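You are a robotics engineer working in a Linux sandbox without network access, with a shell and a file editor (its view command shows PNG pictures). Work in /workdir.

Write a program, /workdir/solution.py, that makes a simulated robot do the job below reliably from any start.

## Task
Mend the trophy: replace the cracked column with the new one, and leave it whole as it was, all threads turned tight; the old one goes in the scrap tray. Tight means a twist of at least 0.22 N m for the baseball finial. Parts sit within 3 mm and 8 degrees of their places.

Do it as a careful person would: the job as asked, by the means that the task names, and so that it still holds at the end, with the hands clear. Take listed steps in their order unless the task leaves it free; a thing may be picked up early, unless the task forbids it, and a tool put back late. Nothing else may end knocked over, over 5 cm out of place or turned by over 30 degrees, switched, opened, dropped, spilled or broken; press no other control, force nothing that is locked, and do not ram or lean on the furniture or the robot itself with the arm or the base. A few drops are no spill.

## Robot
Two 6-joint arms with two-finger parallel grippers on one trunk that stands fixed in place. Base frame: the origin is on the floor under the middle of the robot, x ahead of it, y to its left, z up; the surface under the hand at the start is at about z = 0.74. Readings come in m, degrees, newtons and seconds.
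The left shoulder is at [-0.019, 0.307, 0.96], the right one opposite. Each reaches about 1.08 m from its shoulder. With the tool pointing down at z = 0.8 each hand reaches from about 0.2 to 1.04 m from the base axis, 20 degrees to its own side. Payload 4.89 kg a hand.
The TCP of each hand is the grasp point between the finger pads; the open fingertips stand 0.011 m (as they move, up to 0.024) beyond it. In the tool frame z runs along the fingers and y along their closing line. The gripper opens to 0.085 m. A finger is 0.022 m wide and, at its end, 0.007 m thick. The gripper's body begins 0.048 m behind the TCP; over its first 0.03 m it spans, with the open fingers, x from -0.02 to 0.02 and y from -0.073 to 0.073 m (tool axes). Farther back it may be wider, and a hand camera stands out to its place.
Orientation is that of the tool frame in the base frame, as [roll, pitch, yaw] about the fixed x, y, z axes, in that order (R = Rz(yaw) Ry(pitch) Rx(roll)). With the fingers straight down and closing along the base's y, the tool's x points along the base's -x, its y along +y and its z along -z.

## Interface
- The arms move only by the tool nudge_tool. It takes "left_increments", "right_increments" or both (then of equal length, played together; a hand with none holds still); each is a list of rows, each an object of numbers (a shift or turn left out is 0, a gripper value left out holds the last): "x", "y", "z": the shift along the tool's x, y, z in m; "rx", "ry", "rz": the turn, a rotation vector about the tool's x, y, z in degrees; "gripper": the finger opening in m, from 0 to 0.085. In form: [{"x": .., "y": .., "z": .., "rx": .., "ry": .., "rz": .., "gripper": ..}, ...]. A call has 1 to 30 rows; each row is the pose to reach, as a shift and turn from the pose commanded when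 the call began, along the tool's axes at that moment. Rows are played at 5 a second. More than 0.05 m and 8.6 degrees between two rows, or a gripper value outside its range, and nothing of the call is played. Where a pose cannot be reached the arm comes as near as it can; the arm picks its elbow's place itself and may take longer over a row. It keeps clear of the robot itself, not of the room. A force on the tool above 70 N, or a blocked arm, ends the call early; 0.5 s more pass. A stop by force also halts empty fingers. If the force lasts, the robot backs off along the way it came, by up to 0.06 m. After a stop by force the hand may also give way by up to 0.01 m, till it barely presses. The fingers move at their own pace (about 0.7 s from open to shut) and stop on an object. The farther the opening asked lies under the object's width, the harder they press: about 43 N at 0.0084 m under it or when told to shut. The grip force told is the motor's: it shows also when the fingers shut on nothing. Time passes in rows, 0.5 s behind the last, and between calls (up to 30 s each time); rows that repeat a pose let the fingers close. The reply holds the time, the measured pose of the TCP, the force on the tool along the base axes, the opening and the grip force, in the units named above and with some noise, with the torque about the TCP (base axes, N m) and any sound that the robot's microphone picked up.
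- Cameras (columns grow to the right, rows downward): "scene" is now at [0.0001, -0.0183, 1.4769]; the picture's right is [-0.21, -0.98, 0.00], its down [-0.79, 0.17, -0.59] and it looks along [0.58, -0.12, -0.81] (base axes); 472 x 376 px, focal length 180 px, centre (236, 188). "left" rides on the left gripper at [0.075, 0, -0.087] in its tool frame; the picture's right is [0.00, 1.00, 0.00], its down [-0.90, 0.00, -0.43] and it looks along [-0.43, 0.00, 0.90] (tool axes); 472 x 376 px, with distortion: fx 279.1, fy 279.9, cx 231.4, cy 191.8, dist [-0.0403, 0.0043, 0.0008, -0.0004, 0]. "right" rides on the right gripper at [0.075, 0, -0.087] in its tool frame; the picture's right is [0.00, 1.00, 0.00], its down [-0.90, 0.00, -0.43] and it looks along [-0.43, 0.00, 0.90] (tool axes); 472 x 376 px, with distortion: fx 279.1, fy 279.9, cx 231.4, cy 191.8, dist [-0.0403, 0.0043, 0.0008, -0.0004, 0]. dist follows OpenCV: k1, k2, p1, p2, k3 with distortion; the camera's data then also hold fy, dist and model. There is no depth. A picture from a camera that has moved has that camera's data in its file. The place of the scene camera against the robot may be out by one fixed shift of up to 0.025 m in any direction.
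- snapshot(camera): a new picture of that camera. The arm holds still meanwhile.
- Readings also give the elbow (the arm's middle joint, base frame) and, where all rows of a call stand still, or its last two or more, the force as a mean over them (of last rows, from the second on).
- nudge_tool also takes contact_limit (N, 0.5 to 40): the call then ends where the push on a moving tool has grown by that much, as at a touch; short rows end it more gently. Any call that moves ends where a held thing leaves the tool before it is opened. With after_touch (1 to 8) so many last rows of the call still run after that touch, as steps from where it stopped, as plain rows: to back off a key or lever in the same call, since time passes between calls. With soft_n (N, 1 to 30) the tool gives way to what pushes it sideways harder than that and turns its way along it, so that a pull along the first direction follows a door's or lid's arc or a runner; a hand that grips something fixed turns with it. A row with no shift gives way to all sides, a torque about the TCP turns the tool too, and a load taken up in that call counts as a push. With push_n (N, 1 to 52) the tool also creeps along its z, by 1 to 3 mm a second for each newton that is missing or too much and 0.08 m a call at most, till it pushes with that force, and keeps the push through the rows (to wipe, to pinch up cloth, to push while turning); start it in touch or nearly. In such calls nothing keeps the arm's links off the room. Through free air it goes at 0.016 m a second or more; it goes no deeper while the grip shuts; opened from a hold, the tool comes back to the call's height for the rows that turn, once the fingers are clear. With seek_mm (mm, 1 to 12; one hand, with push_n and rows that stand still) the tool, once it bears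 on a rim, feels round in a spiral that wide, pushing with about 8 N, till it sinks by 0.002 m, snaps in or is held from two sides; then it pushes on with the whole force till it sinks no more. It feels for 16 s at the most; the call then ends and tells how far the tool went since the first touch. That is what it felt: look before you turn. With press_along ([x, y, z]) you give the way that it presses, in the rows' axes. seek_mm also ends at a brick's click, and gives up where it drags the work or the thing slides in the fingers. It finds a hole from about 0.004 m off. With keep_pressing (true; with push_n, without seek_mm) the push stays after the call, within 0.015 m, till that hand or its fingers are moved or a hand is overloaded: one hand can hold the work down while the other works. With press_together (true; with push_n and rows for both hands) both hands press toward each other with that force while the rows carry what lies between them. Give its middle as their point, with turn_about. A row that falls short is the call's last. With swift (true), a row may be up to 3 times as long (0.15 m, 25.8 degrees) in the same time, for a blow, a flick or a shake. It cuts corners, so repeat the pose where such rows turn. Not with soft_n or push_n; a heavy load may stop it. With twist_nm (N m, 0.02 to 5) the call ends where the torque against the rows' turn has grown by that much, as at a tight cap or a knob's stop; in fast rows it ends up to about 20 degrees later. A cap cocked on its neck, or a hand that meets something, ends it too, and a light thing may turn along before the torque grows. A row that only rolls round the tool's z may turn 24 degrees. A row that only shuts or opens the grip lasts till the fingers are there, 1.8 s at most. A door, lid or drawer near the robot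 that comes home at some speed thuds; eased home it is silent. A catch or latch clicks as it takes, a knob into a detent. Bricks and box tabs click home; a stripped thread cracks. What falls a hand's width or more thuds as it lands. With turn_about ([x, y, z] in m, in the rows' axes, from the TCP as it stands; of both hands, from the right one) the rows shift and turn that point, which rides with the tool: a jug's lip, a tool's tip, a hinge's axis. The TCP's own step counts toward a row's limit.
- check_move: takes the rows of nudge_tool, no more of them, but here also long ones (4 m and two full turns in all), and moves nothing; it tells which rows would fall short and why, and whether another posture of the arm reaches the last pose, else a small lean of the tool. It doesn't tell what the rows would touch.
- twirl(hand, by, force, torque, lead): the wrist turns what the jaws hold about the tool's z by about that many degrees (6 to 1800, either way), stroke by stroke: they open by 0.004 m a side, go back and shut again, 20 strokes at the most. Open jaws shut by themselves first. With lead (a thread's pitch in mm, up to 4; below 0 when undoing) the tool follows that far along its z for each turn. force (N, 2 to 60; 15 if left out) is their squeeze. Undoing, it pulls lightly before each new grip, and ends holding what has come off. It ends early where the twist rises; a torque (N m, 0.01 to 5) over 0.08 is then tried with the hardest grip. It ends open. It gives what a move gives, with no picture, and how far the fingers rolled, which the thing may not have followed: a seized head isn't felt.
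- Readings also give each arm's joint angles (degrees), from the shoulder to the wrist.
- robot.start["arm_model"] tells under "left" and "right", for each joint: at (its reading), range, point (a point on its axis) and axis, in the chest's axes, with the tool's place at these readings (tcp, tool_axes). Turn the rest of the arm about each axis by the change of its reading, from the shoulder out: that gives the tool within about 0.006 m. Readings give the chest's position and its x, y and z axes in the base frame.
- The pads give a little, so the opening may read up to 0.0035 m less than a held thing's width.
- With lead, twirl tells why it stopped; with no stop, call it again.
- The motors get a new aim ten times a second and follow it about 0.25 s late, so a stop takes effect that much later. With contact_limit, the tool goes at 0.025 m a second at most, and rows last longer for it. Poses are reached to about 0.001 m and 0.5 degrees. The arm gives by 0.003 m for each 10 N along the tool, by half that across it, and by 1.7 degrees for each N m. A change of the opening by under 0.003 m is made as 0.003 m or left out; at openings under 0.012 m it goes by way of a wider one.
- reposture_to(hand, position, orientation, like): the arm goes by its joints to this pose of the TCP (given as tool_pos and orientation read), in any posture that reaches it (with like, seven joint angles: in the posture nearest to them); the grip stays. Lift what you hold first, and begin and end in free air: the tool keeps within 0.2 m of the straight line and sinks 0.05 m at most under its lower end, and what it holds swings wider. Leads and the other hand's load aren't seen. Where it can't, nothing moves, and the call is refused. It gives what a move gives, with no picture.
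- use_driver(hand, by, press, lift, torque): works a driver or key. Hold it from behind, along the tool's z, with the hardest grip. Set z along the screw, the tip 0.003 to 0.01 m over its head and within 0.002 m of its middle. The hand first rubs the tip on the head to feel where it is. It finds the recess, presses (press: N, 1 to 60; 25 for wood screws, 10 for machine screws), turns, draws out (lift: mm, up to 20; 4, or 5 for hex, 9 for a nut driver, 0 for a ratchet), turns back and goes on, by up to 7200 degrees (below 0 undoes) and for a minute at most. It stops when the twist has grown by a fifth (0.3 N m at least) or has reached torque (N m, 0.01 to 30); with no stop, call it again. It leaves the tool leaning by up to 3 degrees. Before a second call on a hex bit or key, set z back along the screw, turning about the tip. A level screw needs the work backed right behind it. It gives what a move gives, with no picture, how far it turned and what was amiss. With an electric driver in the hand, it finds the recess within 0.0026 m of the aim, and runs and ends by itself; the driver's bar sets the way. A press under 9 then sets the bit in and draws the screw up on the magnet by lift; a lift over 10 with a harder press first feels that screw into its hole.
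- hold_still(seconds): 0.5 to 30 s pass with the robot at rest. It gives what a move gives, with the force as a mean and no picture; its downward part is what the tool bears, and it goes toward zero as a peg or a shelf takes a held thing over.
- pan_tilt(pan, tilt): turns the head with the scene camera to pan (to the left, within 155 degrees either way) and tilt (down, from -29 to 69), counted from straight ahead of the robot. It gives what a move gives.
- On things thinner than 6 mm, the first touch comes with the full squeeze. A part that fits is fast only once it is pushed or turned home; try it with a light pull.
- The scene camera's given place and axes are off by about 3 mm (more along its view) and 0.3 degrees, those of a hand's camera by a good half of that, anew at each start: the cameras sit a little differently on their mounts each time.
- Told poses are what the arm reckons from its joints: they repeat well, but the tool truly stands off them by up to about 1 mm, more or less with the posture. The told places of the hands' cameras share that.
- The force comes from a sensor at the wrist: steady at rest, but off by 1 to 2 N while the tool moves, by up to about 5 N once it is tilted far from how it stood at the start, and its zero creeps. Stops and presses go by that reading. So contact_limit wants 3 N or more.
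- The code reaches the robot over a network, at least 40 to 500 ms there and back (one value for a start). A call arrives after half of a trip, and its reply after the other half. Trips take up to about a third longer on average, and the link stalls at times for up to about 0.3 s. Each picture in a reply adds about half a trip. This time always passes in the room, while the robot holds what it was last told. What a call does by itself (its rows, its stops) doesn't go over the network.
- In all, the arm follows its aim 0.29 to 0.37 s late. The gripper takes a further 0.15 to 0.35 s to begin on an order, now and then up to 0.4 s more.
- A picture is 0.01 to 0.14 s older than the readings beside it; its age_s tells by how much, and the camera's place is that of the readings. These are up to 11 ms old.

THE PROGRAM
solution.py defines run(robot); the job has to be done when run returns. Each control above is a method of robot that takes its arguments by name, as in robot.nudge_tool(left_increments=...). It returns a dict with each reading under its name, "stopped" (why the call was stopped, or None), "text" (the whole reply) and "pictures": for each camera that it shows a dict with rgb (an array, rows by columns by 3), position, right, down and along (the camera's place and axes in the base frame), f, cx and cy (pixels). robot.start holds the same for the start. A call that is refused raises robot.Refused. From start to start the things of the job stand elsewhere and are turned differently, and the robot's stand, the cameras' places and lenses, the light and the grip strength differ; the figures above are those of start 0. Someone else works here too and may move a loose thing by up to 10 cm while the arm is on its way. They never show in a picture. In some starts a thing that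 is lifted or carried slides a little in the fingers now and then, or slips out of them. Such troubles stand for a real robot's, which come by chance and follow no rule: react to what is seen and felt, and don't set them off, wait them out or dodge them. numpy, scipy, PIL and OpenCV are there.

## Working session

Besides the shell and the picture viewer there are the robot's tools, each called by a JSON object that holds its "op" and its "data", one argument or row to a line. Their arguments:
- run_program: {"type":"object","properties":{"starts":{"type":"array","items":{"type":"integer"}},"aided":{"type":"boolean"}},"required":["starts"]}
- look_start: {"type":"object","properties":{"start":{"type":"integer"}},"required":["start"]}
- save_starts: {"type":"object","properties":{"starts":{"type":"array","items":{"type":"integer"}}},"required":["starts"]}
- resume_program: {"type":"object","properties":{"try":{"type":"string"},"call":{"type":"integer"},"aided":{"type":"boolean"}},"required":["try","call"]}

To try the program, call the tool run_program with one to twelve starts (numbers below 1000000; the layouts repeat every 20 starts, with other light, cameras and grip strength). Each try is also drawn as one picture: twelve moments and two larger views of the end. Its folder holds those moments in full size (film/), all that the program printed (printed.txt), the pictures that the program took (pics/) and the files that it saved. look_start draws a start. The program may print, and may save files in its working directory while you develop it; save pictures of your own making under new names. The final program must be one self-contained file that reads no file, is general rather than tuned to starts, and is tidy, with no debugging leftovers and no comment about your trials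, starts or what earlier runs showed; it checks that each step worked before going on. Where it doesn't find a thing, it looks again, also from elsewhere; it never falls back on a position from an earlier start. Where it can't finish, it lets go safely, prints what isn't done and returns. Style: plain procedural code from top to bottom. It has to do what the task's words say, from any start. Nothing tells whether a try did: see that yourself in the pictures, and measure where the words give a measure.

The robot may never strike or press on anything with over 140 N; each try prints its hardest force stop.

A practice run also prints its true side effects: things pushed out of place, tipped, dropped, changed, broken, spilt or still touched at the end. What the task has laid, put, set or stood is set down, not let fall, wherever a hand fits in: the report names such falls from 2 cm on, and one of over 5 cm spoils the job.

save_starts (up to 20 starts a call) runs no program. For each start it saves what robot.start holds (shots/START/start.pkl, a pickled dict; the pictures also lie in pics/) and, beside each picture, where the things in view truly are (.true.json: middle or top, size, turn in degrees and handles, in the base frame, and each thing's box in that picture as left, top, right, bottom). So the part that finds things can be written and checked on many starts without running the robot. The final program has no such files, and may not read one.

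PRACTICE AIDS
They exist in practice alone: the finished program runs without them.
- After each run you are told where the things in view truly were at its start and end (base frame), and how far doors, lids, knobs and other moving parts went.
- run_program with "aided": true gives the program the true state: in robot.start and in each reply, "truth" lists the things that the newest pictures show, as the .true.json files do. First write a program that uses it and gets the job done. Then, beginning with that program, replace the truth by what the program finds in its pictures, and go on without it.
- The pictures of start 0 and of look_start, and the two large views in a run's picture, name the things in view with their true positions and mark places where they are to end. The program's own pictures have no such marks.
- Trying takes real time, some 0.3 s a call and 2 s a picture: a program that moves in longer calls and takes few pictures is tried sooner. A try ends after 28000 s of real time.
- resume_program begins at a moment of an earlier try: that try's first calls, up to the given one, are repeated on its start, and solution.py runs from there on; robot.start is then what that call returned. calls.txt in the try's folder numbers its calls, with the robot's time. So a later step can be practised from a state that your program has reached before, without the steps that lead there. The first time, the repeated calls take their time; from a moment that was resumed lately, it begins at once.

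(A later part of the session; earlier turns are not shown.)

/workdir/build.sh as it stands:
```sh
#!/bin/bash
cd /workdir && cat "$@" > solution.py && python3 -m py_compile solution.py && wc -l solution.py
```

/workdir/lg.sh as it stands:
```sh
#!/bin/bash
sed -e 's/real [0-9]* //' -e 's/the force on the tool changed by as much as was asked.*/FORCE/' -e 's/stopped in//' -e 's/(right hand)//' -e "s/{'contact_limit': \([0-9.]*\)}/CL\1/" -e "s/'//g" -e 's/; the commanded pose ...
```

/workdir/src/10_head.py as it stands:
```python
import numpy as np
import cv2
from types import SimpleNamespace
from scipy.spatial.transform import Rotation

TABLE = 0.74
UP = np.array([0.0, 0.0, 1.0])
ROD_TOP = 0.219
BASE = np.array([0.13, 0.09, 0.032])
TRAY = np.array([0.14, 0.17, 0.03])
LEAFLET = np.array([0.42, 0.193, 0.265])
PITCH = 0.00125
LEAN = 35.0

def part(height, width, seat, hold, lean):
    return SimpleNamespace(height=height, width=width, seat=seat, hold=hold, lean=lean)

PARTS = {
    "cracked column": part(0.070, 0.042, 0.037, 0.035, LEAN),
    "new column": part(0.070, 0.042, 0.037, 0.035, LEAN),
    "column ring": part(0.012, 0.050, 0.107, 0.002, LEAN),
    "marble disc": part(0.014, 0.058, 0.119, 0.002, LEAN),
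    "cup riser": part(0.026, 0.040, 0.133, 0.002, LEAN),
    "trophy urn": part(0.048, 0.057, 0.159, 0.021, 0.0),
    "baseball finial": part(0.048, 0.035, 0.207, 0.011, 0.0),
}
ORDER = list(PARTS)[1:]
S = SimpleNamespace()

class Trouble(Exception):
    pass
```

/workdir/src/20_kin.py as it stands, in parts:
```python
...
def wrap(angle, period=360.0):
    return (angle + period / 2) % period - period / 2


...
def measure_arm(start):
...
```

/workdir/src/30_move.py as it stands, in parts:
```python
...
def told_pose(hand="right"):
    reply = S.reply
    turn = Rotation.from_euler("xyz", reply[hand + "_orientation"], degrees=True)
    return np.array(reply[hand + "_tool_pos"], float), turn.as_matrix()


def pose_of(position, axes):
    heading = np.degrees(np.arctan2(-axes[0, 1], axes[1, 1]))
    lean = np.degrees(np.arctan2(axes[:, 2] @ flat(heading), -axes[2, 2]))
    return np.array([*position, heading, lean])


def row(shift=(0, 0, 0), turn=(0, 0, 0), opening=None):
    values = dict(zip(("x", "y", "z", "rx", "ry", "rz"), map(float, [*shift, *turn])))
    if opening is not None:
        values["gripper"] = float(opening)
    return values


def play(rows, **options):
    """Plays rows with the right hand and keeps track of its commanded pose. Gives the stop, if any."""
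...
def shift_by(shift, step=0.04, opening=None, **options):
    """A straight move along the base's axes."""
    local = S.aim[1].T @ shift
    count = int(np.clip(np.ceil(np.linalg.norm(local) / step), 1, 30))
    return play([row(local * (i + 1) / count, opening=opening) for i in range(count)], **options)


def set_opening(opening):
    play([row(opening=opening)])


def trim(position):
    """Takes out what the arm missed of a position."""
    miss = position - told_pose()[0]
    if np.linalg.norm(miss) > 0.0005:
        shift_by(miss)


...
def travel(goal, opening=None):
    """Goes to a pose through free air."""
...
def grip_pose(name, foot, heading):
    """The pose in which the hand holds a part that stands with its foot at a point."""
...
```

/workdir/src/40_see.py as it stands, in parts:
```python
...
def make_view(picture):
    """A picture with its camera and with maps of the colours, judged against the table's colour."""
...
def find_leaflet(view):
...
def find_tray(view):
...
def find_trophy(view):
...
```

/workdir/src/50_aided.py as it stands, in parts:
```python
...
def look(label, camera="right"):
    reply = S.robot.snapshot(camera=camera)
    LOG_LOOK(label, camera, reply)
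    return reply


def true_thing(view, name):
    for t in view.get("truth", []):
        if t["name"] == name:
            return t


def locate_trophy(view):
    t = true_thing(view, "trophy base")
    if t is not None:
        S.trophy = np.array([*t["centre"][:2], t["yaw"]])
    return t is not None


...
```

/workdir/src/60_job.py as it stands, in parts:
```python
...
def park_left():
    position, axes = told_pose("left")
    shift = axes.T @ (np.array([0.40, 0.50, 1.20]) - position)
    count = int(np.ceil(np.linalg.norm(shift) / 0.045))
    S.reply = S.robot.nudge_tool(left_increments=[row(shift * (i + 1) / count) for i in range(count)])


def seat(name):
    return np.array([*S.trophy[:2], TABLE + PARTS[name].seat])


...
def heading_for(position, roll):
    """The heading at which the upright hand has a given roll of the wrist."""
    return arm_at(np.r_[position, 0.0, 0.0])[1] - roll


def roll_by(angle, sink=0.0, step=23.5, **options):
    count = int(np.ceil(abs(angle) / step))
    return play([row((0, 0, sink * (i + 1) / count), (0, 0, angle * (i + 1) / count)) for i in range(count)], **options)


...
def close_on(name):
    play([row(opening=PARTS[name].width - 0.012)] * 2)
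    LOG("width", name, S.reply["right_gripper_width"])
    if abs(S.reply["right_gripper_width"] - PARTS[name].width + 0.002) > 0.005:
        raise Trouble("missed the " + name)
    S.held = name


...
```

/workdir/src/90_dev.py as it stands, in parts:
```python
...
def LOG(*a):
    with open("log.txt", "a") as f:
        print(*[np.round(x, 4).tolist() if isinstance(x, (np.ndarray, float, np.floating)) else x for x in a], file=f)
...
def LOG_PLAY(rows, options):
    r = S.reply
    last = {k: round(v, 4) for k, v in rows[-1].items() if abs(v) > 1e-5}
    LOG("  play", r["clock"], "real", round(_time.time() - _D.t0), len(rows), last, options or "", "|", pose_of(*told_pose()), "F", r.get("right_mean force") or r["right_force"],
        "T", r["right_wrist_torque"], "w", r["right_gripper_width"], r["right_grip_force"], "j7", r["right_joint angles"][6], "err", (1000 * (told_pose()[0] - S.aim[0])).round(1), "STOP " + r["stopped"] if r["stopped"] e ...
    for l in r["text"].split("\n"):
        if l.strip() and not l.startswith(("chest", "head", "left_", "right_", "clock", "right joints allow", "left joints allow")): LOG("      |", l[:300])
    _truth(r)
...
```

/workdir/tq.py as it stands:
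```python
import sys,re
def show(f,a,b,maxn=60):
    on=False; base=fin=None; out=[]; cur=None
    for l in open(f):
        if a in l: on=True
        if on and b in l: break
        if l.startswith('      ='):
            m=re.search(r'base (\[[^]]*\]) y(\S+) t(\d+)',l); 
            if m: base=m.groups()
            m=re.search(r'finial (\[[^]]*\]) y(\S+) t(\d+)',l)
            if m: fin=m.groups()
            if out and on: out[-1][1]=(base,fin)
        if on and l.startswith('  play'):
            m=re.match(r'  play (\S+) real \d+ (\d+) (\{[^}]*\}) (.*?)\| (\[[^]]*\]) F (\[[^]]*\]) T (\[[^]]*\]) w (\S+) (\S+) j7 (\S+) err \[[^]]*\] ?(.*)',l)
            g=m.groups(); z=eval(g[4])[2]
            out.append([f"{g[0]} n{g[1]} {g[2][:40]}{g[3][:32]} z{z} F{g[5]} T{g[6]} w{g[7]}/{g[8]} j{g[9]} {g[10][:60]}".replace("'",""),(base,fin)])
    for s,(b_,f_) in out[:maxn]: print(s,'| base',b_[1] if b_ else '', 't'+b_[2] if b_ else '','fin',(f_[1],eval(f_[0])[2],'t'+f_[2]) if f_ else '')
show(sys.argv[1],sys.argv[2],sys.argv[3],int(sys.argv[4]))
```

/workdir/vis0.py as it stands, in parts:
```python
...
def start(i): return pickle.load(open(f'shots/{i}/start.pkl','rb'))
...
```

```bash
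cd /workdir && for i in 4 10; do echo == $i; python3 tq.py runs/008_start$i/log.txt "LOOK 001" "LOOK 002" 17 | tail -n +7 | sed -e 's/w0.03[0-9]*\///' | cut -c1-185; python3 tq.py runs/008_start$i/log.txt "LOOK 002" "LOOK 003" 300 | grep -v "gripper\|n1 {x\|n1 {y\|n1 {z\|n2 {\|rz: -" | sed -e 's/w0.03[0-9]*\///' -e 's/STOP stopped in row//' -e 's/(right hand)//' -e 's/the torque grew by.* |/TW |/'| cut -c1-200 | head -50; done
```

```text
== 4
19.2 n2 {}  z0.9826 F[-2.87, -1.84, 15.1] T[-0.18, -0.08, 0.06] 37.4 j165.1  | base -23.0 t0 fin ('-23.0', 0.971, 't0')
20.3 n2 {}  z0.9826 F[-2.79, -1.89, 15.0] T[0.26, 0.16, -0.19] 38.3 j165.1  | base -23.0 t0 fin ('-23.0', 0.971, 't0')
21.4 n1 {rz: -8.0}{push_n: 15}  z0.9827 F[-2.8, -1.8, 15.6] T[0.24, 0.2, -0.13] 37.0 j157.3  | base -23.0 t0 fin ('-15.0', 0.971, 't0')
22.5 n2 {}  z0.9827 F[-2.48, -1.68, 15.12] T[-0.04, 0.05, 0.1] 37.7 j157.1  | base -23.0 t0 fin ('-15.0', 0.971, 't0')
23.4 n1 {rz: -8.0}{push_n: 15}  z0.9827 F[-2.8, -1.5, 15.7] T[-0.04, -0.08, -0.07] 37.8 j149.4  | base -23.0 t0 fin ('-7.0', 0.971, 't0')
24.5 n2 {}  z0.9827 F[-3.01, -1.63, 15.75] T[-0.01, -0.12, -0.05] 37.4 j149.3  | base -23.0 t0 fin ('-7.0', 0.971, 't0')
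25.4 n1 {rz: -8.0}{push_n: 15}  z0.9827 F[-2.8, -4.5, 16.1] T[0.11, 0.17, -0.06] 37.8 j141.2  | base -23.0 t0 fin ('1.0', 0.971, 't0')
26.5 n2 {}  z0.9827 F[-2.54, -4.51, 15.84] T[0.08, 0.2, -0.03] 37.4 j141.2  | base -23.0 t0 fin ('1.0', 0.971, 't0')
27.4 n1 {rz: -8.0}{push_n: 15}  z0.9828 F[-2.8, -4.1, 13.0] T[0.02, -0.11, -0.05] 37.7 j133.5  | base -23.0 t0 fin ('9.0', 0.971, 't0')
28.5 n2 {}  z0.9828 F[-2.96, -3.85, 13.21] T[-0.01, -0.11, -0.03] 37.5 j133.4  | base -23.0 t0 fin ('9.0', 0.971, 't0')
32.2 n13 {z: -0.0011, rz: -298.0}{push_n: 15}  z0.9836 F[-3.7, -1.8, 15.6] T[0.03, 0.11, -0.05] 37.6 j-164.7  | base -23.0 t0 fin ('-53.0', 0.972, 't0')
108.1 n15 {x: 0.0001, y: 0.0001, z: 0.03}{contact_limit: 3}  z0.9916 F[0.1, -1.2, -0.4] T[0.03, 0.0, 0.0] 38.7 j-164.9  11 : the force on the tool c | base -19.0 t0 fin ('128.0', 0.98, 't0')
114.3 n15 {rz: 330.0}{twist_nm: 0.2, push_n: 5}  z0.9888 F[1.0, 1.5, 2.8] T[0.06, 0.02, 0.04] 39.2 j165.0  | base -21.0 t0 fin ('158.0', 0.978, 't0')
130.2 n15 {rz: 330.0}{twist_nm: 0.2, push_n: 5}  z0.9872 F[0.0, 2.2, 4.4] T[0.03, 0.05, 0.04] 38.4 j164.7  | base -21.0 t0 fin ('-172.0', 0.976, 't0')
145.3 n15 {rz: 330.0}{twist_nm: 0.2, push_n: 5}  z0.9858 F[0.0, 3.1, 5.1] T[-0.02, 0.06, 0.05] 38.0 j165.0  | base -21.0 t0 fin ('-142.0', 0.975, 't0')
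160.3 n15 {rz: 330.0}{twist_nm: 0.2, push_n: 5}  z0.985 F[0.0, 2.8, 5.4] T[0.04, 0.06, 0.04] 37.9 j164.9  | base -21.0 t0 fin ('-112.0', 0.974, 't0')
176.3 n15 {rz: 330.0}{twist_nm: 0.2, push_n: 5}  z0.9846 F[0.5, 2.3, 2.6] T[-0.03, 0.03, 0.04] 38.8 j165.6  | base -21.0 t0 fin ('-82.0', 0.973, 't0')
191.5 n15 {rz: 330.0}{twist_nm: 0.2, push_n: 5}  z0.9834 F[0.5, 2.2, 2.1] T[-0.12, -0.15, 0.04] 38.2 j164.9  | base -21.0 t0 fin ('-52.0', 0.972, 't0')
206.9 n28 {rz: 330.0}{twist_nm: 0.15, push_n: 15} z0.9826 F[0.3, -0.1, 1.5] T[-0.04, -0.06, -0.2] 36.9 j39.0  19 : TW | base -21.0 t0 fin ('104.0', 0.971, 't0')
210.0 n1 {rz: 8.0}{push_n: 15}  z0.9826 F[-2.4, -1.1, 13.1] T[0.03, 0.09, 0.35] 36.3 j45.8  | base -21.0 t0 fin ('98.0', 0.971, 't0')
212.0 n1 {rz: 8.0}{push_n: 15}  z0.9822 F[-2.9, -0.7, 14.9] T[-0.02, 0.03, 0.48] 35.4 j53.7  | base -21.0 t0 fin ('93.0', 0.971, 't0')
214.1 n1 {rz: 8.0}{push_n: 15}  z0.9815 F[-2.5, -1.6, 12.8] T[0.09, 0.06, 0.5] 35.7 j61.5  | base -21.0 t0 fin ('88.0', 0.971, 't0')
216.2 n1 {rz: 8.0}{push_n: 15}  z0.9808 F[-2.9, -0.8, 13.2] T[-0.08, 0.05, 0.48] 35.6 j69.5  | base -21.0 t0 fin ('87.0', 0.971, 't0')
218.2 n1 {rz: 8.0}{push_n: 15}  z0.9798 F[-1.5, -0.5, 10.4] T[-0.02, 0.09, 0.58] 36.1 j77.2  | base -21.0 t0 fin ('87.0', 0.971, 't0')
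== 10
18.3 n2 {}  z0.982 F[-1.77, -1.68, 11.41] T[0.24, 0.02, 0.0] 26.8 j164.9  | base -113.0 t0 fin ('-113.0', 0.971, 't0')
19.3 n1 {rz: -8.0}  z0.9819 F[-1.3, -2.4, 12.0] T[0.15, 0.1, -0.12] 26.8 j157.2  | base -113.0 t0 fin ('-106.0', 0.971, 't0')
20.5 n2 {}  z0.9819 F[-1.08, -2.19, 11.85] T[-0.01, 0.02, -0.06] 26.6 j157.0  | base -113.0 t0 fin ('-105.0', 0.971, 't0')
21.7 n1 {rz: -8.0}  z0.9819 F[-1.6, -2.0, 11.6] T[0.09, 0.1, -0.07] 27.0 j149.1  | base -113.0 t0 fin ('-98.0', 0.971, 't0')
22.9 n2 {}  z0.9819 F[-1.58, -2.13, 11.53] T[0.12, 0.08, -0.05] 26.7 j149.0  | base -113.0 t0 fin ('-98.0', 0.971, 't0')
23.9 n1 {rz: -8.0}  z0.9819 F[-1.5, -1.9, 11.5] T[0.1, 0.07, -0.04] 27.0 j141.2  | base -113.0 t0 fin ('-90.0', 0.971, 't0')
25.1 n2 {}  z0.9819 F[-1.16, -1.79, 11.71] T[0.07, 0.03, -0.02] 27.3 j141.1  | base -113.0 t0 fin ('-90.0', 0.971, 't0')
26.1 n1 {rz: -8.0}  z0.982 F[-2.1, -1.7, 10.9] T[0.05, -0.01, -0.04] 26.9 j133.1  | base -113.0 t0 fin ('-82.0', 0.971, 't0')
27.3 n2 {}  z0.982 F[-2.03, -1.74, 11.06] T[0.0, -0.02, -0.01] 26.7 j133.0  | base -113.0 t0 fin ('-82.0', 0.971, 't0')
30.7 n13 {z: -0.0011, rz: -298.0}  z0.9832 F[-1.1, -1.9, 11.9] T[0.05, 0.18, -0.02] 26.2 j-164.8  | base -113.0 t0 fin ('-144.0', 0.972, 't0')
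31.9 n2 {}  z0.9832 F[-1.32, -1.85, 11.54] T[0.09, 0.1, -0.01] 26.9 j-164.9  | base -113.0 t0 fin ('-144.0', 0.972, 't0')
106.3 n15 {z: 0.03}{contact_limit: 3}  z0.9898 F[1.1, -0.1, 0.4] T[-0.04, 0.03, 0.01] 28.2 j-165.1  12 : the force on the tool c | base -112.0 t0 fin ('37.0', 0.979, 't0')
112.5 n15 {z: 0.0011, rz: 330.0}{twist_nm: 0.2}  z0.9886 F[1.3, -4.2, 3.5] T[0.07, 0.09, 0.05] 28.3 j165.2  | base -113.0 t0 fin ('67.0', 0.977, 't0')
127.9 n15 {z: 0.0011, rz: 330.0}{twist_nm: 0.2}  z0.9871 F[0.6, -3.8, 2.8] T[0.07, 0.13, 0.03] 29.1 j165.1  | base -113.0 t0 fin ('96.0', 0.976, 't0')
144.8 n15 {z: 0.0011, rz: 330.0}{twist_nm: 0.2}  z0.9856 F[-1.3, 0.2, 4.0] T[-0.02, 0.0, 0.04] 28.8 j164.4  | base -113.0 t0 fin ('126.0', 0.975, 't0')
160.6 n15 {z: 0.0011, rz: 330.0}{twist_nm: 0.2}  z0.9843 F[-0.7, 0.0, 3.0] T[-0.01, 0.0, 0.05] 27.2 j164.8  | base -113.0 t0 fin ('156.0', 0.974, 't0')
179.2 n28 {z: 0.0011, rz: 330.0}{twist_nm: 0.15}  z0.9827 F[-1.7, -1.3, 9.8] T[0.1, 0.08, 0.03] 27.6 j165.2  | base -113.0 t0 fin ('-174.0', 0.973, 't0')
197.6 n28 {z: 0.0011, rz: 330.0}{twist_nm: 0.15}  z0.9796 F[-1.3, -1.3, 9.2] T[0.03, 0.08, 0.03] 27.2 j164.8  | base -113.0 t0 fin ('-144.0', 0.972, 't0')
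213.8 n28 {z: 0.0011, rz: 330.0}{twist_nm: 0.15}  z0.9774 F[1.1, 0.6, 1.1] T[-0.13, 0.24, -0.25] 27.2 j23.9  18 : TW | base -113.0 t0 fin ('26.0', 0.971, 't0')
218.4 n1 {rz: 8.0}  z0.9772 F[-2.0, -1.3, 9.6] T[-0.01, 0.01, 0.45] 27.3 j30.2  | base -113.0 t0 fin ('20.0', 0.971, 't0')
220.6 n1 {rz: 8.0}  z0.9767 F[-1.0, -0.6, 8.8] T[-0.18, 0.05, 0.5] 27.8 j38.2  | base -113.0 t0 fin ('15.0', 0.971, 't0')
222.8 n1 {rz: 8.0}  z0.9763 F[-0.7, -2.2, 9.0] T[0.02, -0.03, 0.5] 29.3 j46.0  | base -113.0 t0 fin ('14.0', 0.971, 't0')
225.0 n1 {rz: 8.0}  z0.9758 F[0.7, -1.7, 5.9] T[-0.01, 0.11, 0.34] 28.1 j54.5  | base -113.0 t0 fin ('13.0', 0.971, 't0')
227.2 n1 {rz: 8.0}  z0.975 F[-0.4, -1.2, 6.4] T[-0.06, 0.11, 0.46] 27.4 j62.3  | base -113.0 t0 fin ('13.0', 0.971, 't0')
229.4 n1 {rz: 8.0}  z0.9746 F[0.0, 0.0, 4.6] T[-0.13, 0.06, 0.49] 27.7 j70.3  | base -115.0 t0 fin ('11.0', 0.971, 't0')
231.6 n1 {rz: 8.0}  z0.9744 F[-0.1, -0.4, 4.7] T[-0.15, 0.18, 0.39] 27.3 j78.4  | base -115.0 t0 fin ('10.0', 0.971, 't0')
233.8 n1 {rz: 8.0}  z0.9739 F[0.6, 1.1, 2.0] T[-0.16, 0.16, 0.49] 27.7 j86.2  | base -115.0 t0 fin ('10.0', 0.971, 't0')
236.0 n1 {rz: 8.0}  z0.9735 F[-0.4, 0.2, 3.9] T[-0.03, -0.01, 0.55] 28.5 j94.1  | base -116.0 t0 fin ('8.0', 0.971, 't0')
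238.2 n1 {rz: 8.0}  z0.9733 F[0.2, -0.2, 2.9] T[0.04, 0.03, 0.43] 28.6 j102.2  | base -116.0 t0 fin ('7.0', 0.971, 't0')
240.6 n1 {rz: 8.0}  z0.9731 F[0.4, -0.4, -0.2] T[0.09, 0.0, 0.33] 27.8 j110.4  | base -116.0 t0 fin ('7.0', 0.971, 't0')
242.8 n1 {rz: 8.0}  z0.973 F[-0.1, -0.9, 0.5] T[0.12, -0.27, 0.38] 26.9 j118.6  | base -118.0 t0 fin ('4.0', 0.971, 't0')
253.9 n28 {z: 0.0011, rz: 330.0}{twist_nm: 0.15}  z0.9725 F[0.8, 1.7, -0.4] T[-0.15, 0.12, -0.38] 27.3 j-164.6  2 : TW | base -116.0 t0 fin ('6.0', 0.971, 't0')
258.5 n1 {rz: 8.0}  z0.9719 F[0.3, -1.4, 6.9] T[0.08, 0.09, 0.3] 26.3 j-157.8  | base -116.0 t0 fin ('7.0', 0.971, 't0')
260.9 n1 {rz: 8.0}  z0.9713 F[-1.6, -0.4, 6.6] T[0.06, 0.02, 0.38] 25.6 j-150.1  | base -116.0 t0 fin ('7.0', 0.971, 't0')
263.1 n1 {rz: 8.0}  z0.9708 F[0.3, -0.4, 5.1] T[0.12, 0.12, 0.33] 25.5 j-142.3  | base -116.0 t0 fin ('7.0', 0.971, 't0')
265.3 n1 {rz: 8.0}  z0.9703 F[-0.3, -0.1, 3.4] T[-0.14, 0.01, 0.53] 25.8 j-134.2  | base -116.0 t0 fin ('6.0', 0.971, 't0')
267.5 n1 {rz: 8.0}  z0.9699 F[0.1, -2.2, 3.5] T[0.0, 0.02, 0.45] 27.2 j-126.0  | base -116.0 t0 fin ('6.0', 0.971, 't0')
269.7 n1 {rz: 8.0}  z0.9692 F[-0.2, -0.4, 2.8] T[-0.04, 0.04, 0.41] 27.6 j-118.0  | base -119.0 t0 fin ('2.0', 0.971, 't0')
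271.9 n1 {rz: 8.0}  z0.9689 F[0.9, -0.7, 3.2] T[0.01, 0.12, 0.34] 26.9 j-109.9  | base -119.0 t0 fin ('2.0', 0.971, 't0')
274.2 n1 {rz: 8.0}  z0.9686 F[-0.3, 0.3, 0.8] T[-0.13, -0.02, 0.43] 26.7 j-101.8  | base -119.0 t0 fin ('2.0', 0.971, 't0')
276.3 n1 {rz: 8.0}  z0.9686 F[0.0, -0.5, 0.6] T[-0.14, 0.14, 0.38] 26.2 j-94.0  | base -119.0 t0 fin ('1.0', 0.971, 't0')
278.6 n1 {rz: 8.0}  z0.9685 F[0.2, -0.2, 0.1] T[-0.04, 0.1, 0.44] 26.6 j-85.8  | base -119.0 t0 fin ('1.0', 0.971, 't0')
280.7 n1 {rz: 8.0}  z0.9684 F[-0.9, -1.0, 0.1] T[0.11, 0.06, 0.29] 26.1 j-78.0  | base -124.0 t0 fin ('-4.0', 0.971, 't0')
282.9 n1 {rz: 8.0}  z0.9682 F[-0.2, -0.3, -0.2] T[0.02, 0.06, 0.27] 26.5 j-69.8  | base -130.0 t0 fin ('-10.0', 0.971, 't0')
293.3 n28 {z: 0.0011, rz: 330.0}{twist_nm: 0.15}  z0.9673 F[0.1, 0.9, 0.2] T[-0.06, -0.1, -0.11] 27.5 j-164.1  2 : TW | base -130.0 t0 fin ('-6.0', 0.971, 't0')
299.6 n1 {rz: 8.0}  z0.9672 F[-2.0, -1.0, 2.5] T[0.02, 0.05, 0.12] 27.8 j-156.6  | base -130.0 t0 fin ('-13.0', 0.971, 't0')
301.8 n1 {rz: 8.0}  z0.9671 F[-2.6, 0.4, 2.4] T[-0.11, -0.04, 0.13] 27.4 j-148.7  | base -130.0 t0 fin ('-21.0', 0.971, 't0')
304.0 n1 {rz: 8.0}  z0.9671 F[-1.7, -0.2, 4.2] T[-0.2, 0.1, 0.18] 27.1 j-140.9  | base -131.0 t0 fin ('-29.0', 0.971, 't0')
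306.2 n1 {rz: 8.0}  z0.9672 F[-2.4, -0.6, 3.8] T[-0.26, -0.03, 0.18] 28.0 j-132.6  | base -131.0 t0 fin ('-37.0', 0.971, 't0')
308.4 n1 {rz: 8.0}  z0.9672 F[-1.9, 0.2, 3.2] T[-0.31, 0.06, 0.18] 27.9 j-124.8  | base -131.0 t0 fin ('-45.0', 0.971, 't0')
310.6 n1 {rz: 8.0}  z0.9671 F[-1.8, 0.2, 4.1] T[-0.3, 0.06, 0.18] 27.7 j-116.7  | base -131.0 t0 fin ('-53.0', 0.971, 't0')
312.8 n1 {rz: 8.0}  z0.967 F[-1.6, -0.3, 4.2] T[-0.2, 0.09, 0.2] 28.1 j-108.7  | base -131.0 t0 fin ('-61.0', 0.971, 't0')
315.0 n1 {rz: 8.0}  z0.9669 F[-0.9, 0.4, 3.2] T[-0.26, 0.14, 0.21] 26.9 j-100.8  | base -131.0 t0 fin ('-69.0', 0.971, 't0')
317.1 n1 {rz: 8.0}  z0.967 F[-0.6, -0.2, 3.4] T[-0.14, 0.12, 0.24] 27.4 j-92.9  | base -131.0 t0 fin ('-77.0', 0.971, 't0')
319.3 n1 {rz: 8.0}  z0.967 F[-0.6, 0.3, 3.5] T[-0.18, 0.18, 0.24] 28.2 j-85.1  | base -131.0 t0 fin ('-85.0', 0.971, 't0')
321.5 n1 {rz: 8.0}  z0.967 F[0.4, 0.7, 2.7] T[-0.21, 0.26, 0.28] 27.8 j-76.9  | base -131.0 t0 fin ('-93.0', 0.971, 't0')
323.7 n1 {rz: 8.0}  z0.9669 F[0.3, 0.5, 2.5] T[-0.16, 0.32, 0.28] 28.0 j-68.9  | base -131.0 t0 fin ('-101.0', 0.971, 't0')
335.1 n28 {z: 0.0011, rz: 330.0}{twist_nm: 0.15}  z0.9665 F[-0.3, 0.2, 1.9] T[-0.07, 0.02, -0.27] 26.1 j-163.9  2 : TW | base -131.0 t0 fin ('-102.0', 0.971, 't0')
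339.7 n1 {rz: 8.0}  z0.9664 F[-1.7, -1.3, 11.0] T[0.0, 0.0, 0.28] 26.4 j-157.3  | base -131.0 t0 fin ('-109.0', 0.971, 't0')
341.9 n1 {rz: 8.0}  z0.9663 F[-2.5, -1.2, 11.0] T[-0.14, -0.07, 0.29] 27.2 j-149.4  | base -131.0 t0 fin ('-116.0', 0.971, 't0')
344.1 n1 {rz: 8.0}  z0.9663 F[-2.1, -0.5, 9.0] T[-0.23, -0.02, 0.33] 26.7 j-141.4  | base -131.0 t0 fin ('-124.0', 0.971, 't0')
```

```bash
cd /workdir && grep -n "heard" runs/008_start*/log.txt runs/007_start*/log.txt | cut -c1-150; python3 tq.py runs/008_start10/log.txt "LOOK 002" "LOOK 003" 300 | awk '$1>280 && $1<304' | sed -e 's/w0.03[0-9]*\///' -e 's/STOP stopped in row//' -e 's/(right hand)//' -e 's/the torque grew by.* |/TW |/'| cut -c1-200;  python3 tq.py runs/008_start10/log.txt "LOOK 002" "LOOK 003" 300 | awk '$1>343' | sed -e 's/w0.03[0-9]*\///' -e 's/STOP stopped in row//' -e 's/(right hand)//' -e 's/the torque grew by.* |/TW |/'| cut -c1-200; grep "torque grew" runs/008_start10/log.txt | head -2 | tail -1
```

```text
runs/007_start1/log.txt:189:      | heard: thud
runs/007_start10/log.txt:170:      | heard: thud
runs/007_start11/log.txt:321:      | heard: thud
runs/007_start2/log.txt:347:      | heard: thud
runs/007_start5/log.txt:160:      | heard: thud
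runs/007_start9/log.txt:97:      | heard: thud, thud
280.7 n1 {rz: 8.0}  z0.9684 F[-0.9, -1.0, 0.1] T[0.11, 0.06, 0.29] 26.1 j-78.0  | base -124.0 t0 fin ('-4.0', 0.971, 't0')
281.9 n2 {}  z0.9684 F[-0.8, -0.94, -0.07] T[0.11, 0.08, 0.29] 26.3 j-77.9  | base -124.0 t0 fin ('-4.0', 0.971, 't0')
282.9 n1 {rz: 8.0}  z0.9682 F[-0.2, -0.3, -0.2] T[0.02, 0.06, 0.27] 26.5 j-69.8  | base -130.0 t0 fin ('-10.0', 0.971, 't0')
284.1 n2 {}  z0.9682 F[0.01, -0.45, -0.46] T[0.01, 0.0, 0.17] 26.3 j-69.8  | base -130.0 t0 fin ('-10.0', 0.971, 't0')
285.3 n2 {z: 0.0001}  z0.9682 F[0.3, -0.3, -0.3] T[-0.12, 0.06, 0.22] 26.4 j-69.8  | base -130.0 t0 fin ('-11.0', 0.971, 't0')
286.7 n1 {gripper: 0.046}  z0.9682 F[-0.02, -0.11, -0.48] T[0.02, 0.04, 0.01] w0.0456/0.1 j-69.3  | base -130.0 t0 fin ('-11.0', 0.971, 't0')
288.5 n5 {rz: -95.7}  z0.9682 F[0.7, -0.1, -0.4] T[0.03, 0.12, 0.0] w0.0456/0.1 j-165.1  | base -130.0 t0 fin ('-11.0', 0.971, 't0')
289.5 n1 {x: -0.0006, y: -0.0003}  z0.9682 F[0.2, -0.2, -0.3] T[0.05, 0.03, 0.0] w0.0456/0.1 j-164.9  | base -130.0 t0 fin ('-11.0', 0.971, 't0')
291.1 n2 {gripper: 0.023}  z0.9683 F[0.32, 0.46, -0.04] T[0.19, 0.06, 0.02] 27.1 j-165.0  | base -130.0 t0 fin ('-11.0', 0.971, 't0')
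292.3 n2 {z: 0.0045}  z0.9683 F[-1.2, -0.6, 8.3] T[0.08, 0.09, 0.03] 27.0 j-165.0  | base -130.0 t0 fin ('-11.0', 0.971, 't0')
293.3 n28 {z: 0.0011, rz: 330.0}{twist_nm: 0.15}  z0.9673 F[0.1, 0.9, 0.2] T[-0.06, -0.1, -0.11] 27.5 j-164.1  2 : TW | base -130.0 t0 fin ('-6.0', 0.971, 't0')
295.4 n2 {}  z0.9674 F[-0.09, 0.86, 0.21] T[-0.05, -0.13, -0.04] 28.1 j-164.3  | base -130.0 t0 fin ('-6.0', 0.971, 't0')
297.4 n2 {}  z0.9674 F[-1.07, 0.75, -0.45] T[-0.02, -0.17, -0.02] 27.8 j-164.3  | base -130.0 t0 fin ('-6.0', 0.971, 't0')
298.6 n2 {z: 0.0046}  z0.9673 F[-2.6, 0.0, 3.0] T[-0.13, -0.03, -0.01] 27.8 j-164.3  | base -130.0 t0 fin ('-6.0', 0.971, 't0')
299.6 n1 {rz: 8.0}  z0.9672 F[-2.0, -1.0, 2.5] T[0.02, 0.05, 0.12] 27.8 j-156.6  | base -130.0 t0 fin ('-13.0', 0.971, 't0')
300.8 n2 {}  z0.9672 F[-2.03, -0.97, 3.01] T[0.04, 0.0, 0.08] 26.9 j-156.6  | base -130.0 t0 fin ('-14.0', 0.971, 't0')
301.8 n1 {rz: 8.0}  z0.9671 F[-2.6, 0.4, 2.4] T[-0.11, -0.04, 0.13] 27.4 j-148.7  | base -130.0 t0 fin ('-21.0', 0.971, 't0')
303.0 n2 {}  z0.9671 F[-2.78, 0.12, 2.56] T[-0.06, -0.06, 0.1] 27.3 j-148.6  | base -130.0 t0 fin ('-21.0', 0.971, 't0')
343.1 n2 {}  z0.9663 F[-1.8, -0.78, 10.15] T[-0.06, 0.15, 0.22] 27.3 j-149.1  | base -131.0 t0 fin ('-116.0', 0.971, 't0')
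344.1 n1 {rz: 8.0}  z0.9663 F[-2.1, -0.5, 9.0] T[-0.23, -0.02, 0.33] 26.7 j-141.4  | base -131.0 t0 fin ('-124.0', 0.971, 't0')
345.3 n2 {}  z0.9662 F[-2.5, -0.54, 9.17] T[-0.23, -0.04, 0.21] 27.5 j-141.2  | base -131.0 t0 fin ('-124.0', 0.971, 't0')
346.3 n1 {rz: 8.0}  z0.9663 F[-2.0, -0.2, 9.6] T[-0.33, -0.01, 0.35] 26.8 j-133.5  | base -131.0 t0 fin ('-131.0', 0.971, 't0')
347.5 n2 {}  z0.9663 F[-1.77, 0.12, 9.23] T[-0.36, 0.06, 0.27] 27.1 j-133.2  | base -131.0 t0 fin ('-132.0', 0.971, 't0')
348.5 n1 {rz: 8.0}  z0.9663 F[-1.9, 0.1, 9.4] T[-0.38, 0.06, 0.38] 26.8 j-125.5  | base -131.0 t0 fin ('-139.0', 0.971, 't0')
349.7 n2 {}  z0.9663 F[-1.59, 0.43, 9.03] T[-0.37, 0.14, 0.27] 27.5 j-125.3  | base -131.0 t0 fin ('-139.0', 0.971, 't0')
350.7 n1 {rz: 8.0}  z0.9665 F[-1.1, -3.2, 10.0] T[-0.27, 0.14, 0.39] 27.4 j-117.5  | base -131.0 t0 fin ('-147.0', 0.97, 't0')
351.9 n2 {}  z0.9664 F[-1.34, -2.71, 9.77] T[-0.33, 0.13, 0.3] 26.5 j-117.1  | base -131.0 t0 fin ('-147.0', 0.97, 't0')
352.9 n1 {rz: 8.0}  z0.9663 F[-2.3, -3.0, 8.2] T[-0.17, 0.06, 0.62] 27.7 j-110.0  | base -132.0 t0 fin ('-150.0', 0.97, 't0')
354.1 n2 {}  z0.9663 F[-2.39, -2.77, 8.67] T[-0.21, 0.03, 0.61] 27.5 j-109.9  | base -132.0 t0 fin ('-150.0', 0.97, 't0')
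355.3 n2 {z: -0.0026}  z0.9663 F[-1.0, -2.5, 4.2] T[-0.23, -0.01, 0.58] 27.5 j-109.8  | base -132.0 t0 fin ('-150.0', 0.97, 't0')
357.1 n1 {gripper: 0.046}  z0.9663 F[-0.42, 0.23, -0.64] T[-0.06, -0.02, 0.01] w0.0456/0.0 j-109.8  | base -132.0 t0 fin ('-150.0', 0.971, 't0')
358.3 n2 {x: 0.0003, y: -0.001, z: -0.06}  z1.0241 F[-0.8, 0.1, -0.2] T[-0.01, -0.1, 0.0] w0.0456/0.0 j-108.7  | base -132.0 t0 fin ('-150.0', 0.971, 't0')
      | stopped in row 18 (right hand): the torque grew by the amount asked; the commanded pose is now the measured one
```

View /workdir/runs/008_start7/film.png

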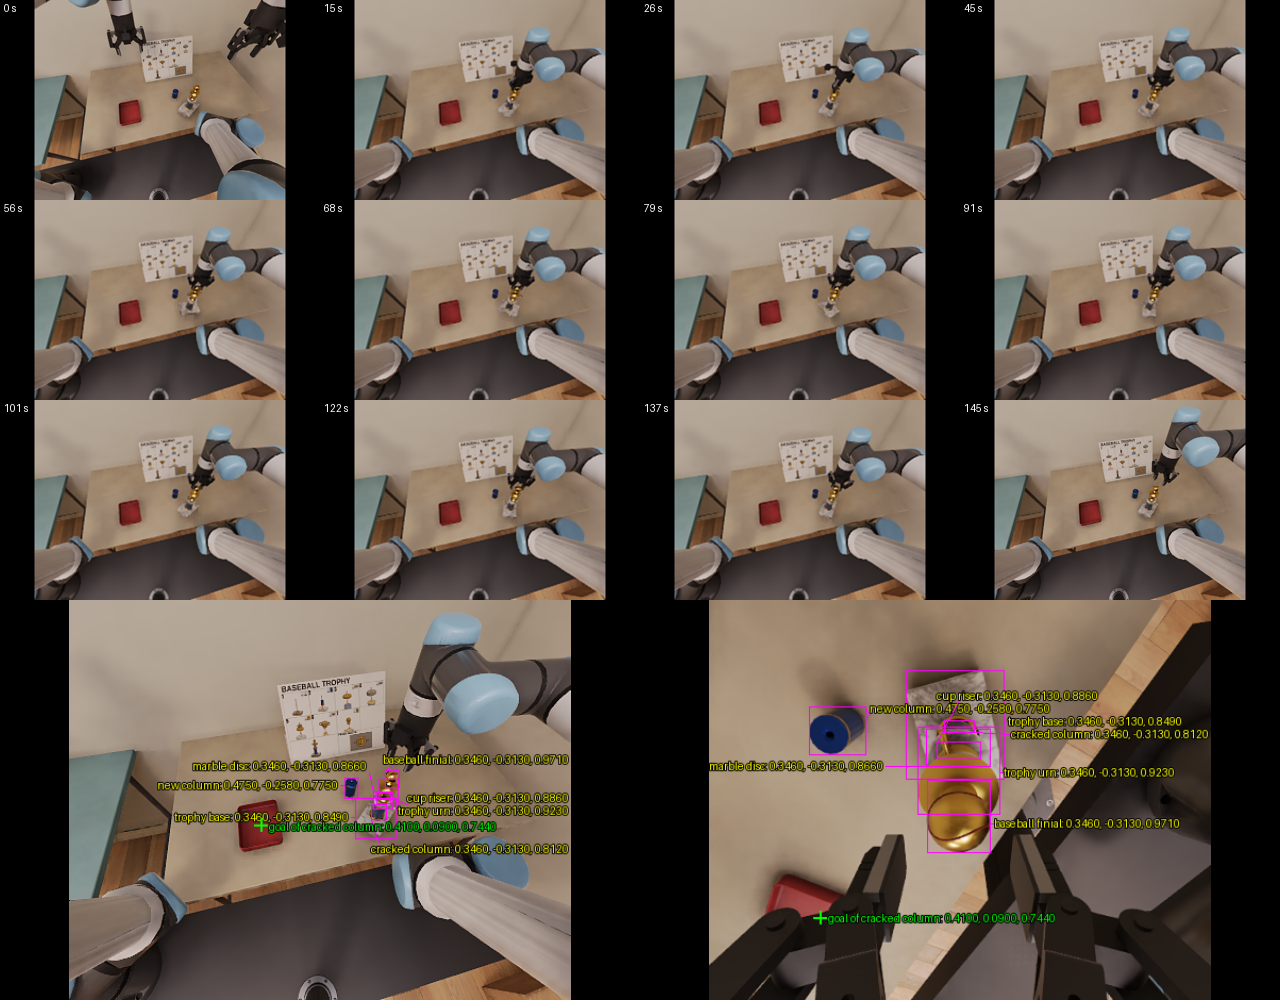

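```bash
cd /workdir && cat > src/70_exp.py <<'EOF'

def poll(n=1):
    for i in range(n):
        play([row()] * 2)

def rel():
    a, b = true_thing(S.reply, "baseball finial"), true_thing(S.reply, "trophy base")
    return wrap(a["yaw"] - b["yaw"])

def regrip(pose, roll=165):
    play([row((0, 0, -0.0003 * S.reply["right_force"][2]))] * 2)
    set_opening(0.05)
    S.aim = told_pose()
    if abs(roll - S.reply["right_joint angles"][6]) > 3: roll_by(roll - S.reply["right_joint angles"][6])
    locate_trophy(S.reply)
    trim(np.r_[S.trophy[:2], pose[2]])

def run(robot):
    S.robot, S.reply = robot, robot.start
    S.arm, S.aim = measure_arm(robot.start), told_pose()
    S.leaflet = S.tray = S.trophy = S.free = S.held = None
    S.loose, S.stack = {}, ["cracked column"] + ORDER[1:]
    view = make_view(S.robot.start["pictures"]["scene"])
    S.leaflet, S.tray, S.trophy = find_leaflet(view), find_tray(view), find_trophy(view)
    park_left()
    locate_trophy(robot.start)
    name = "baseball finial"
    for height, roll in ((0.33, 0), (0.285, -120), (0.285, 0), (0.285, 120), (0.27, 140)):
        position = np.array([*S.trophy[:2], TABLE + height])
        travel(np.r_[position, heading_for(position, roll), 0.0], 0.085)
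        look("ball")
    pose = grip_pose(name, seat(name), pose_of(*S.aim)[3])
    trim(np.r_[pose[:2], told_pose()[0][2]])
    look("A")
    shift_by((pose[2] - told_pose()[0][2]) * UP, 0.01)
    trim(pose[:3])
    look("ball_in")
    close_on(name)
    play([row((0, 0, 0.004))] * 2)
    for i in range(4):
        play([row(turn=(0, 0, -4))])
    LOG("REL plain", rel())
    if rel() < 10:
        regrip(pose, 140); close_on(name); play([row((0, 0, 0.004))] * 2)
        for i in range(2): play([row(turn=(0, 0, 8))])
        for i in range(3): play([row(turn=(0, 0, -8))])
        LOG("REL rock", rel())
    if rel() < 10:
        regrip(pose, 140); close_on(name); play([row((0, 0, 0.004))] * 2)
        play([row(turn=(0, 0, -24))] * 2, swift=True)
        LOG("REL swift", rel())
    if rel() < 10:
        regrip(pose, 140); play([row(opening=0.0)] * 3); play([row((0, 0, 0.008))] * 2)
        for i in range(3): play([row(turn=(0, 0, -8))])
        LOG("REL hard", rel())
    if rel() < 10:
        regrip(pose, 140)
        S.reply = robot.twirl(hand="right", by=-60, force=60, torque=1.5)
        S.aim = told_pose(); LOG_PLAY([row()], {})
        LOG("REL twirl", rel())
    set_opening(0.06)
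    shift_by(0.06 * UP); look("C")
EOF
./build.sh src/10_head.py src/20_kin.py src/30_move.py src/40_see.py src/50_aided.py src/60_job.py src/70_exp.py src/90_dev.py
```

```text
911 solution.py
```

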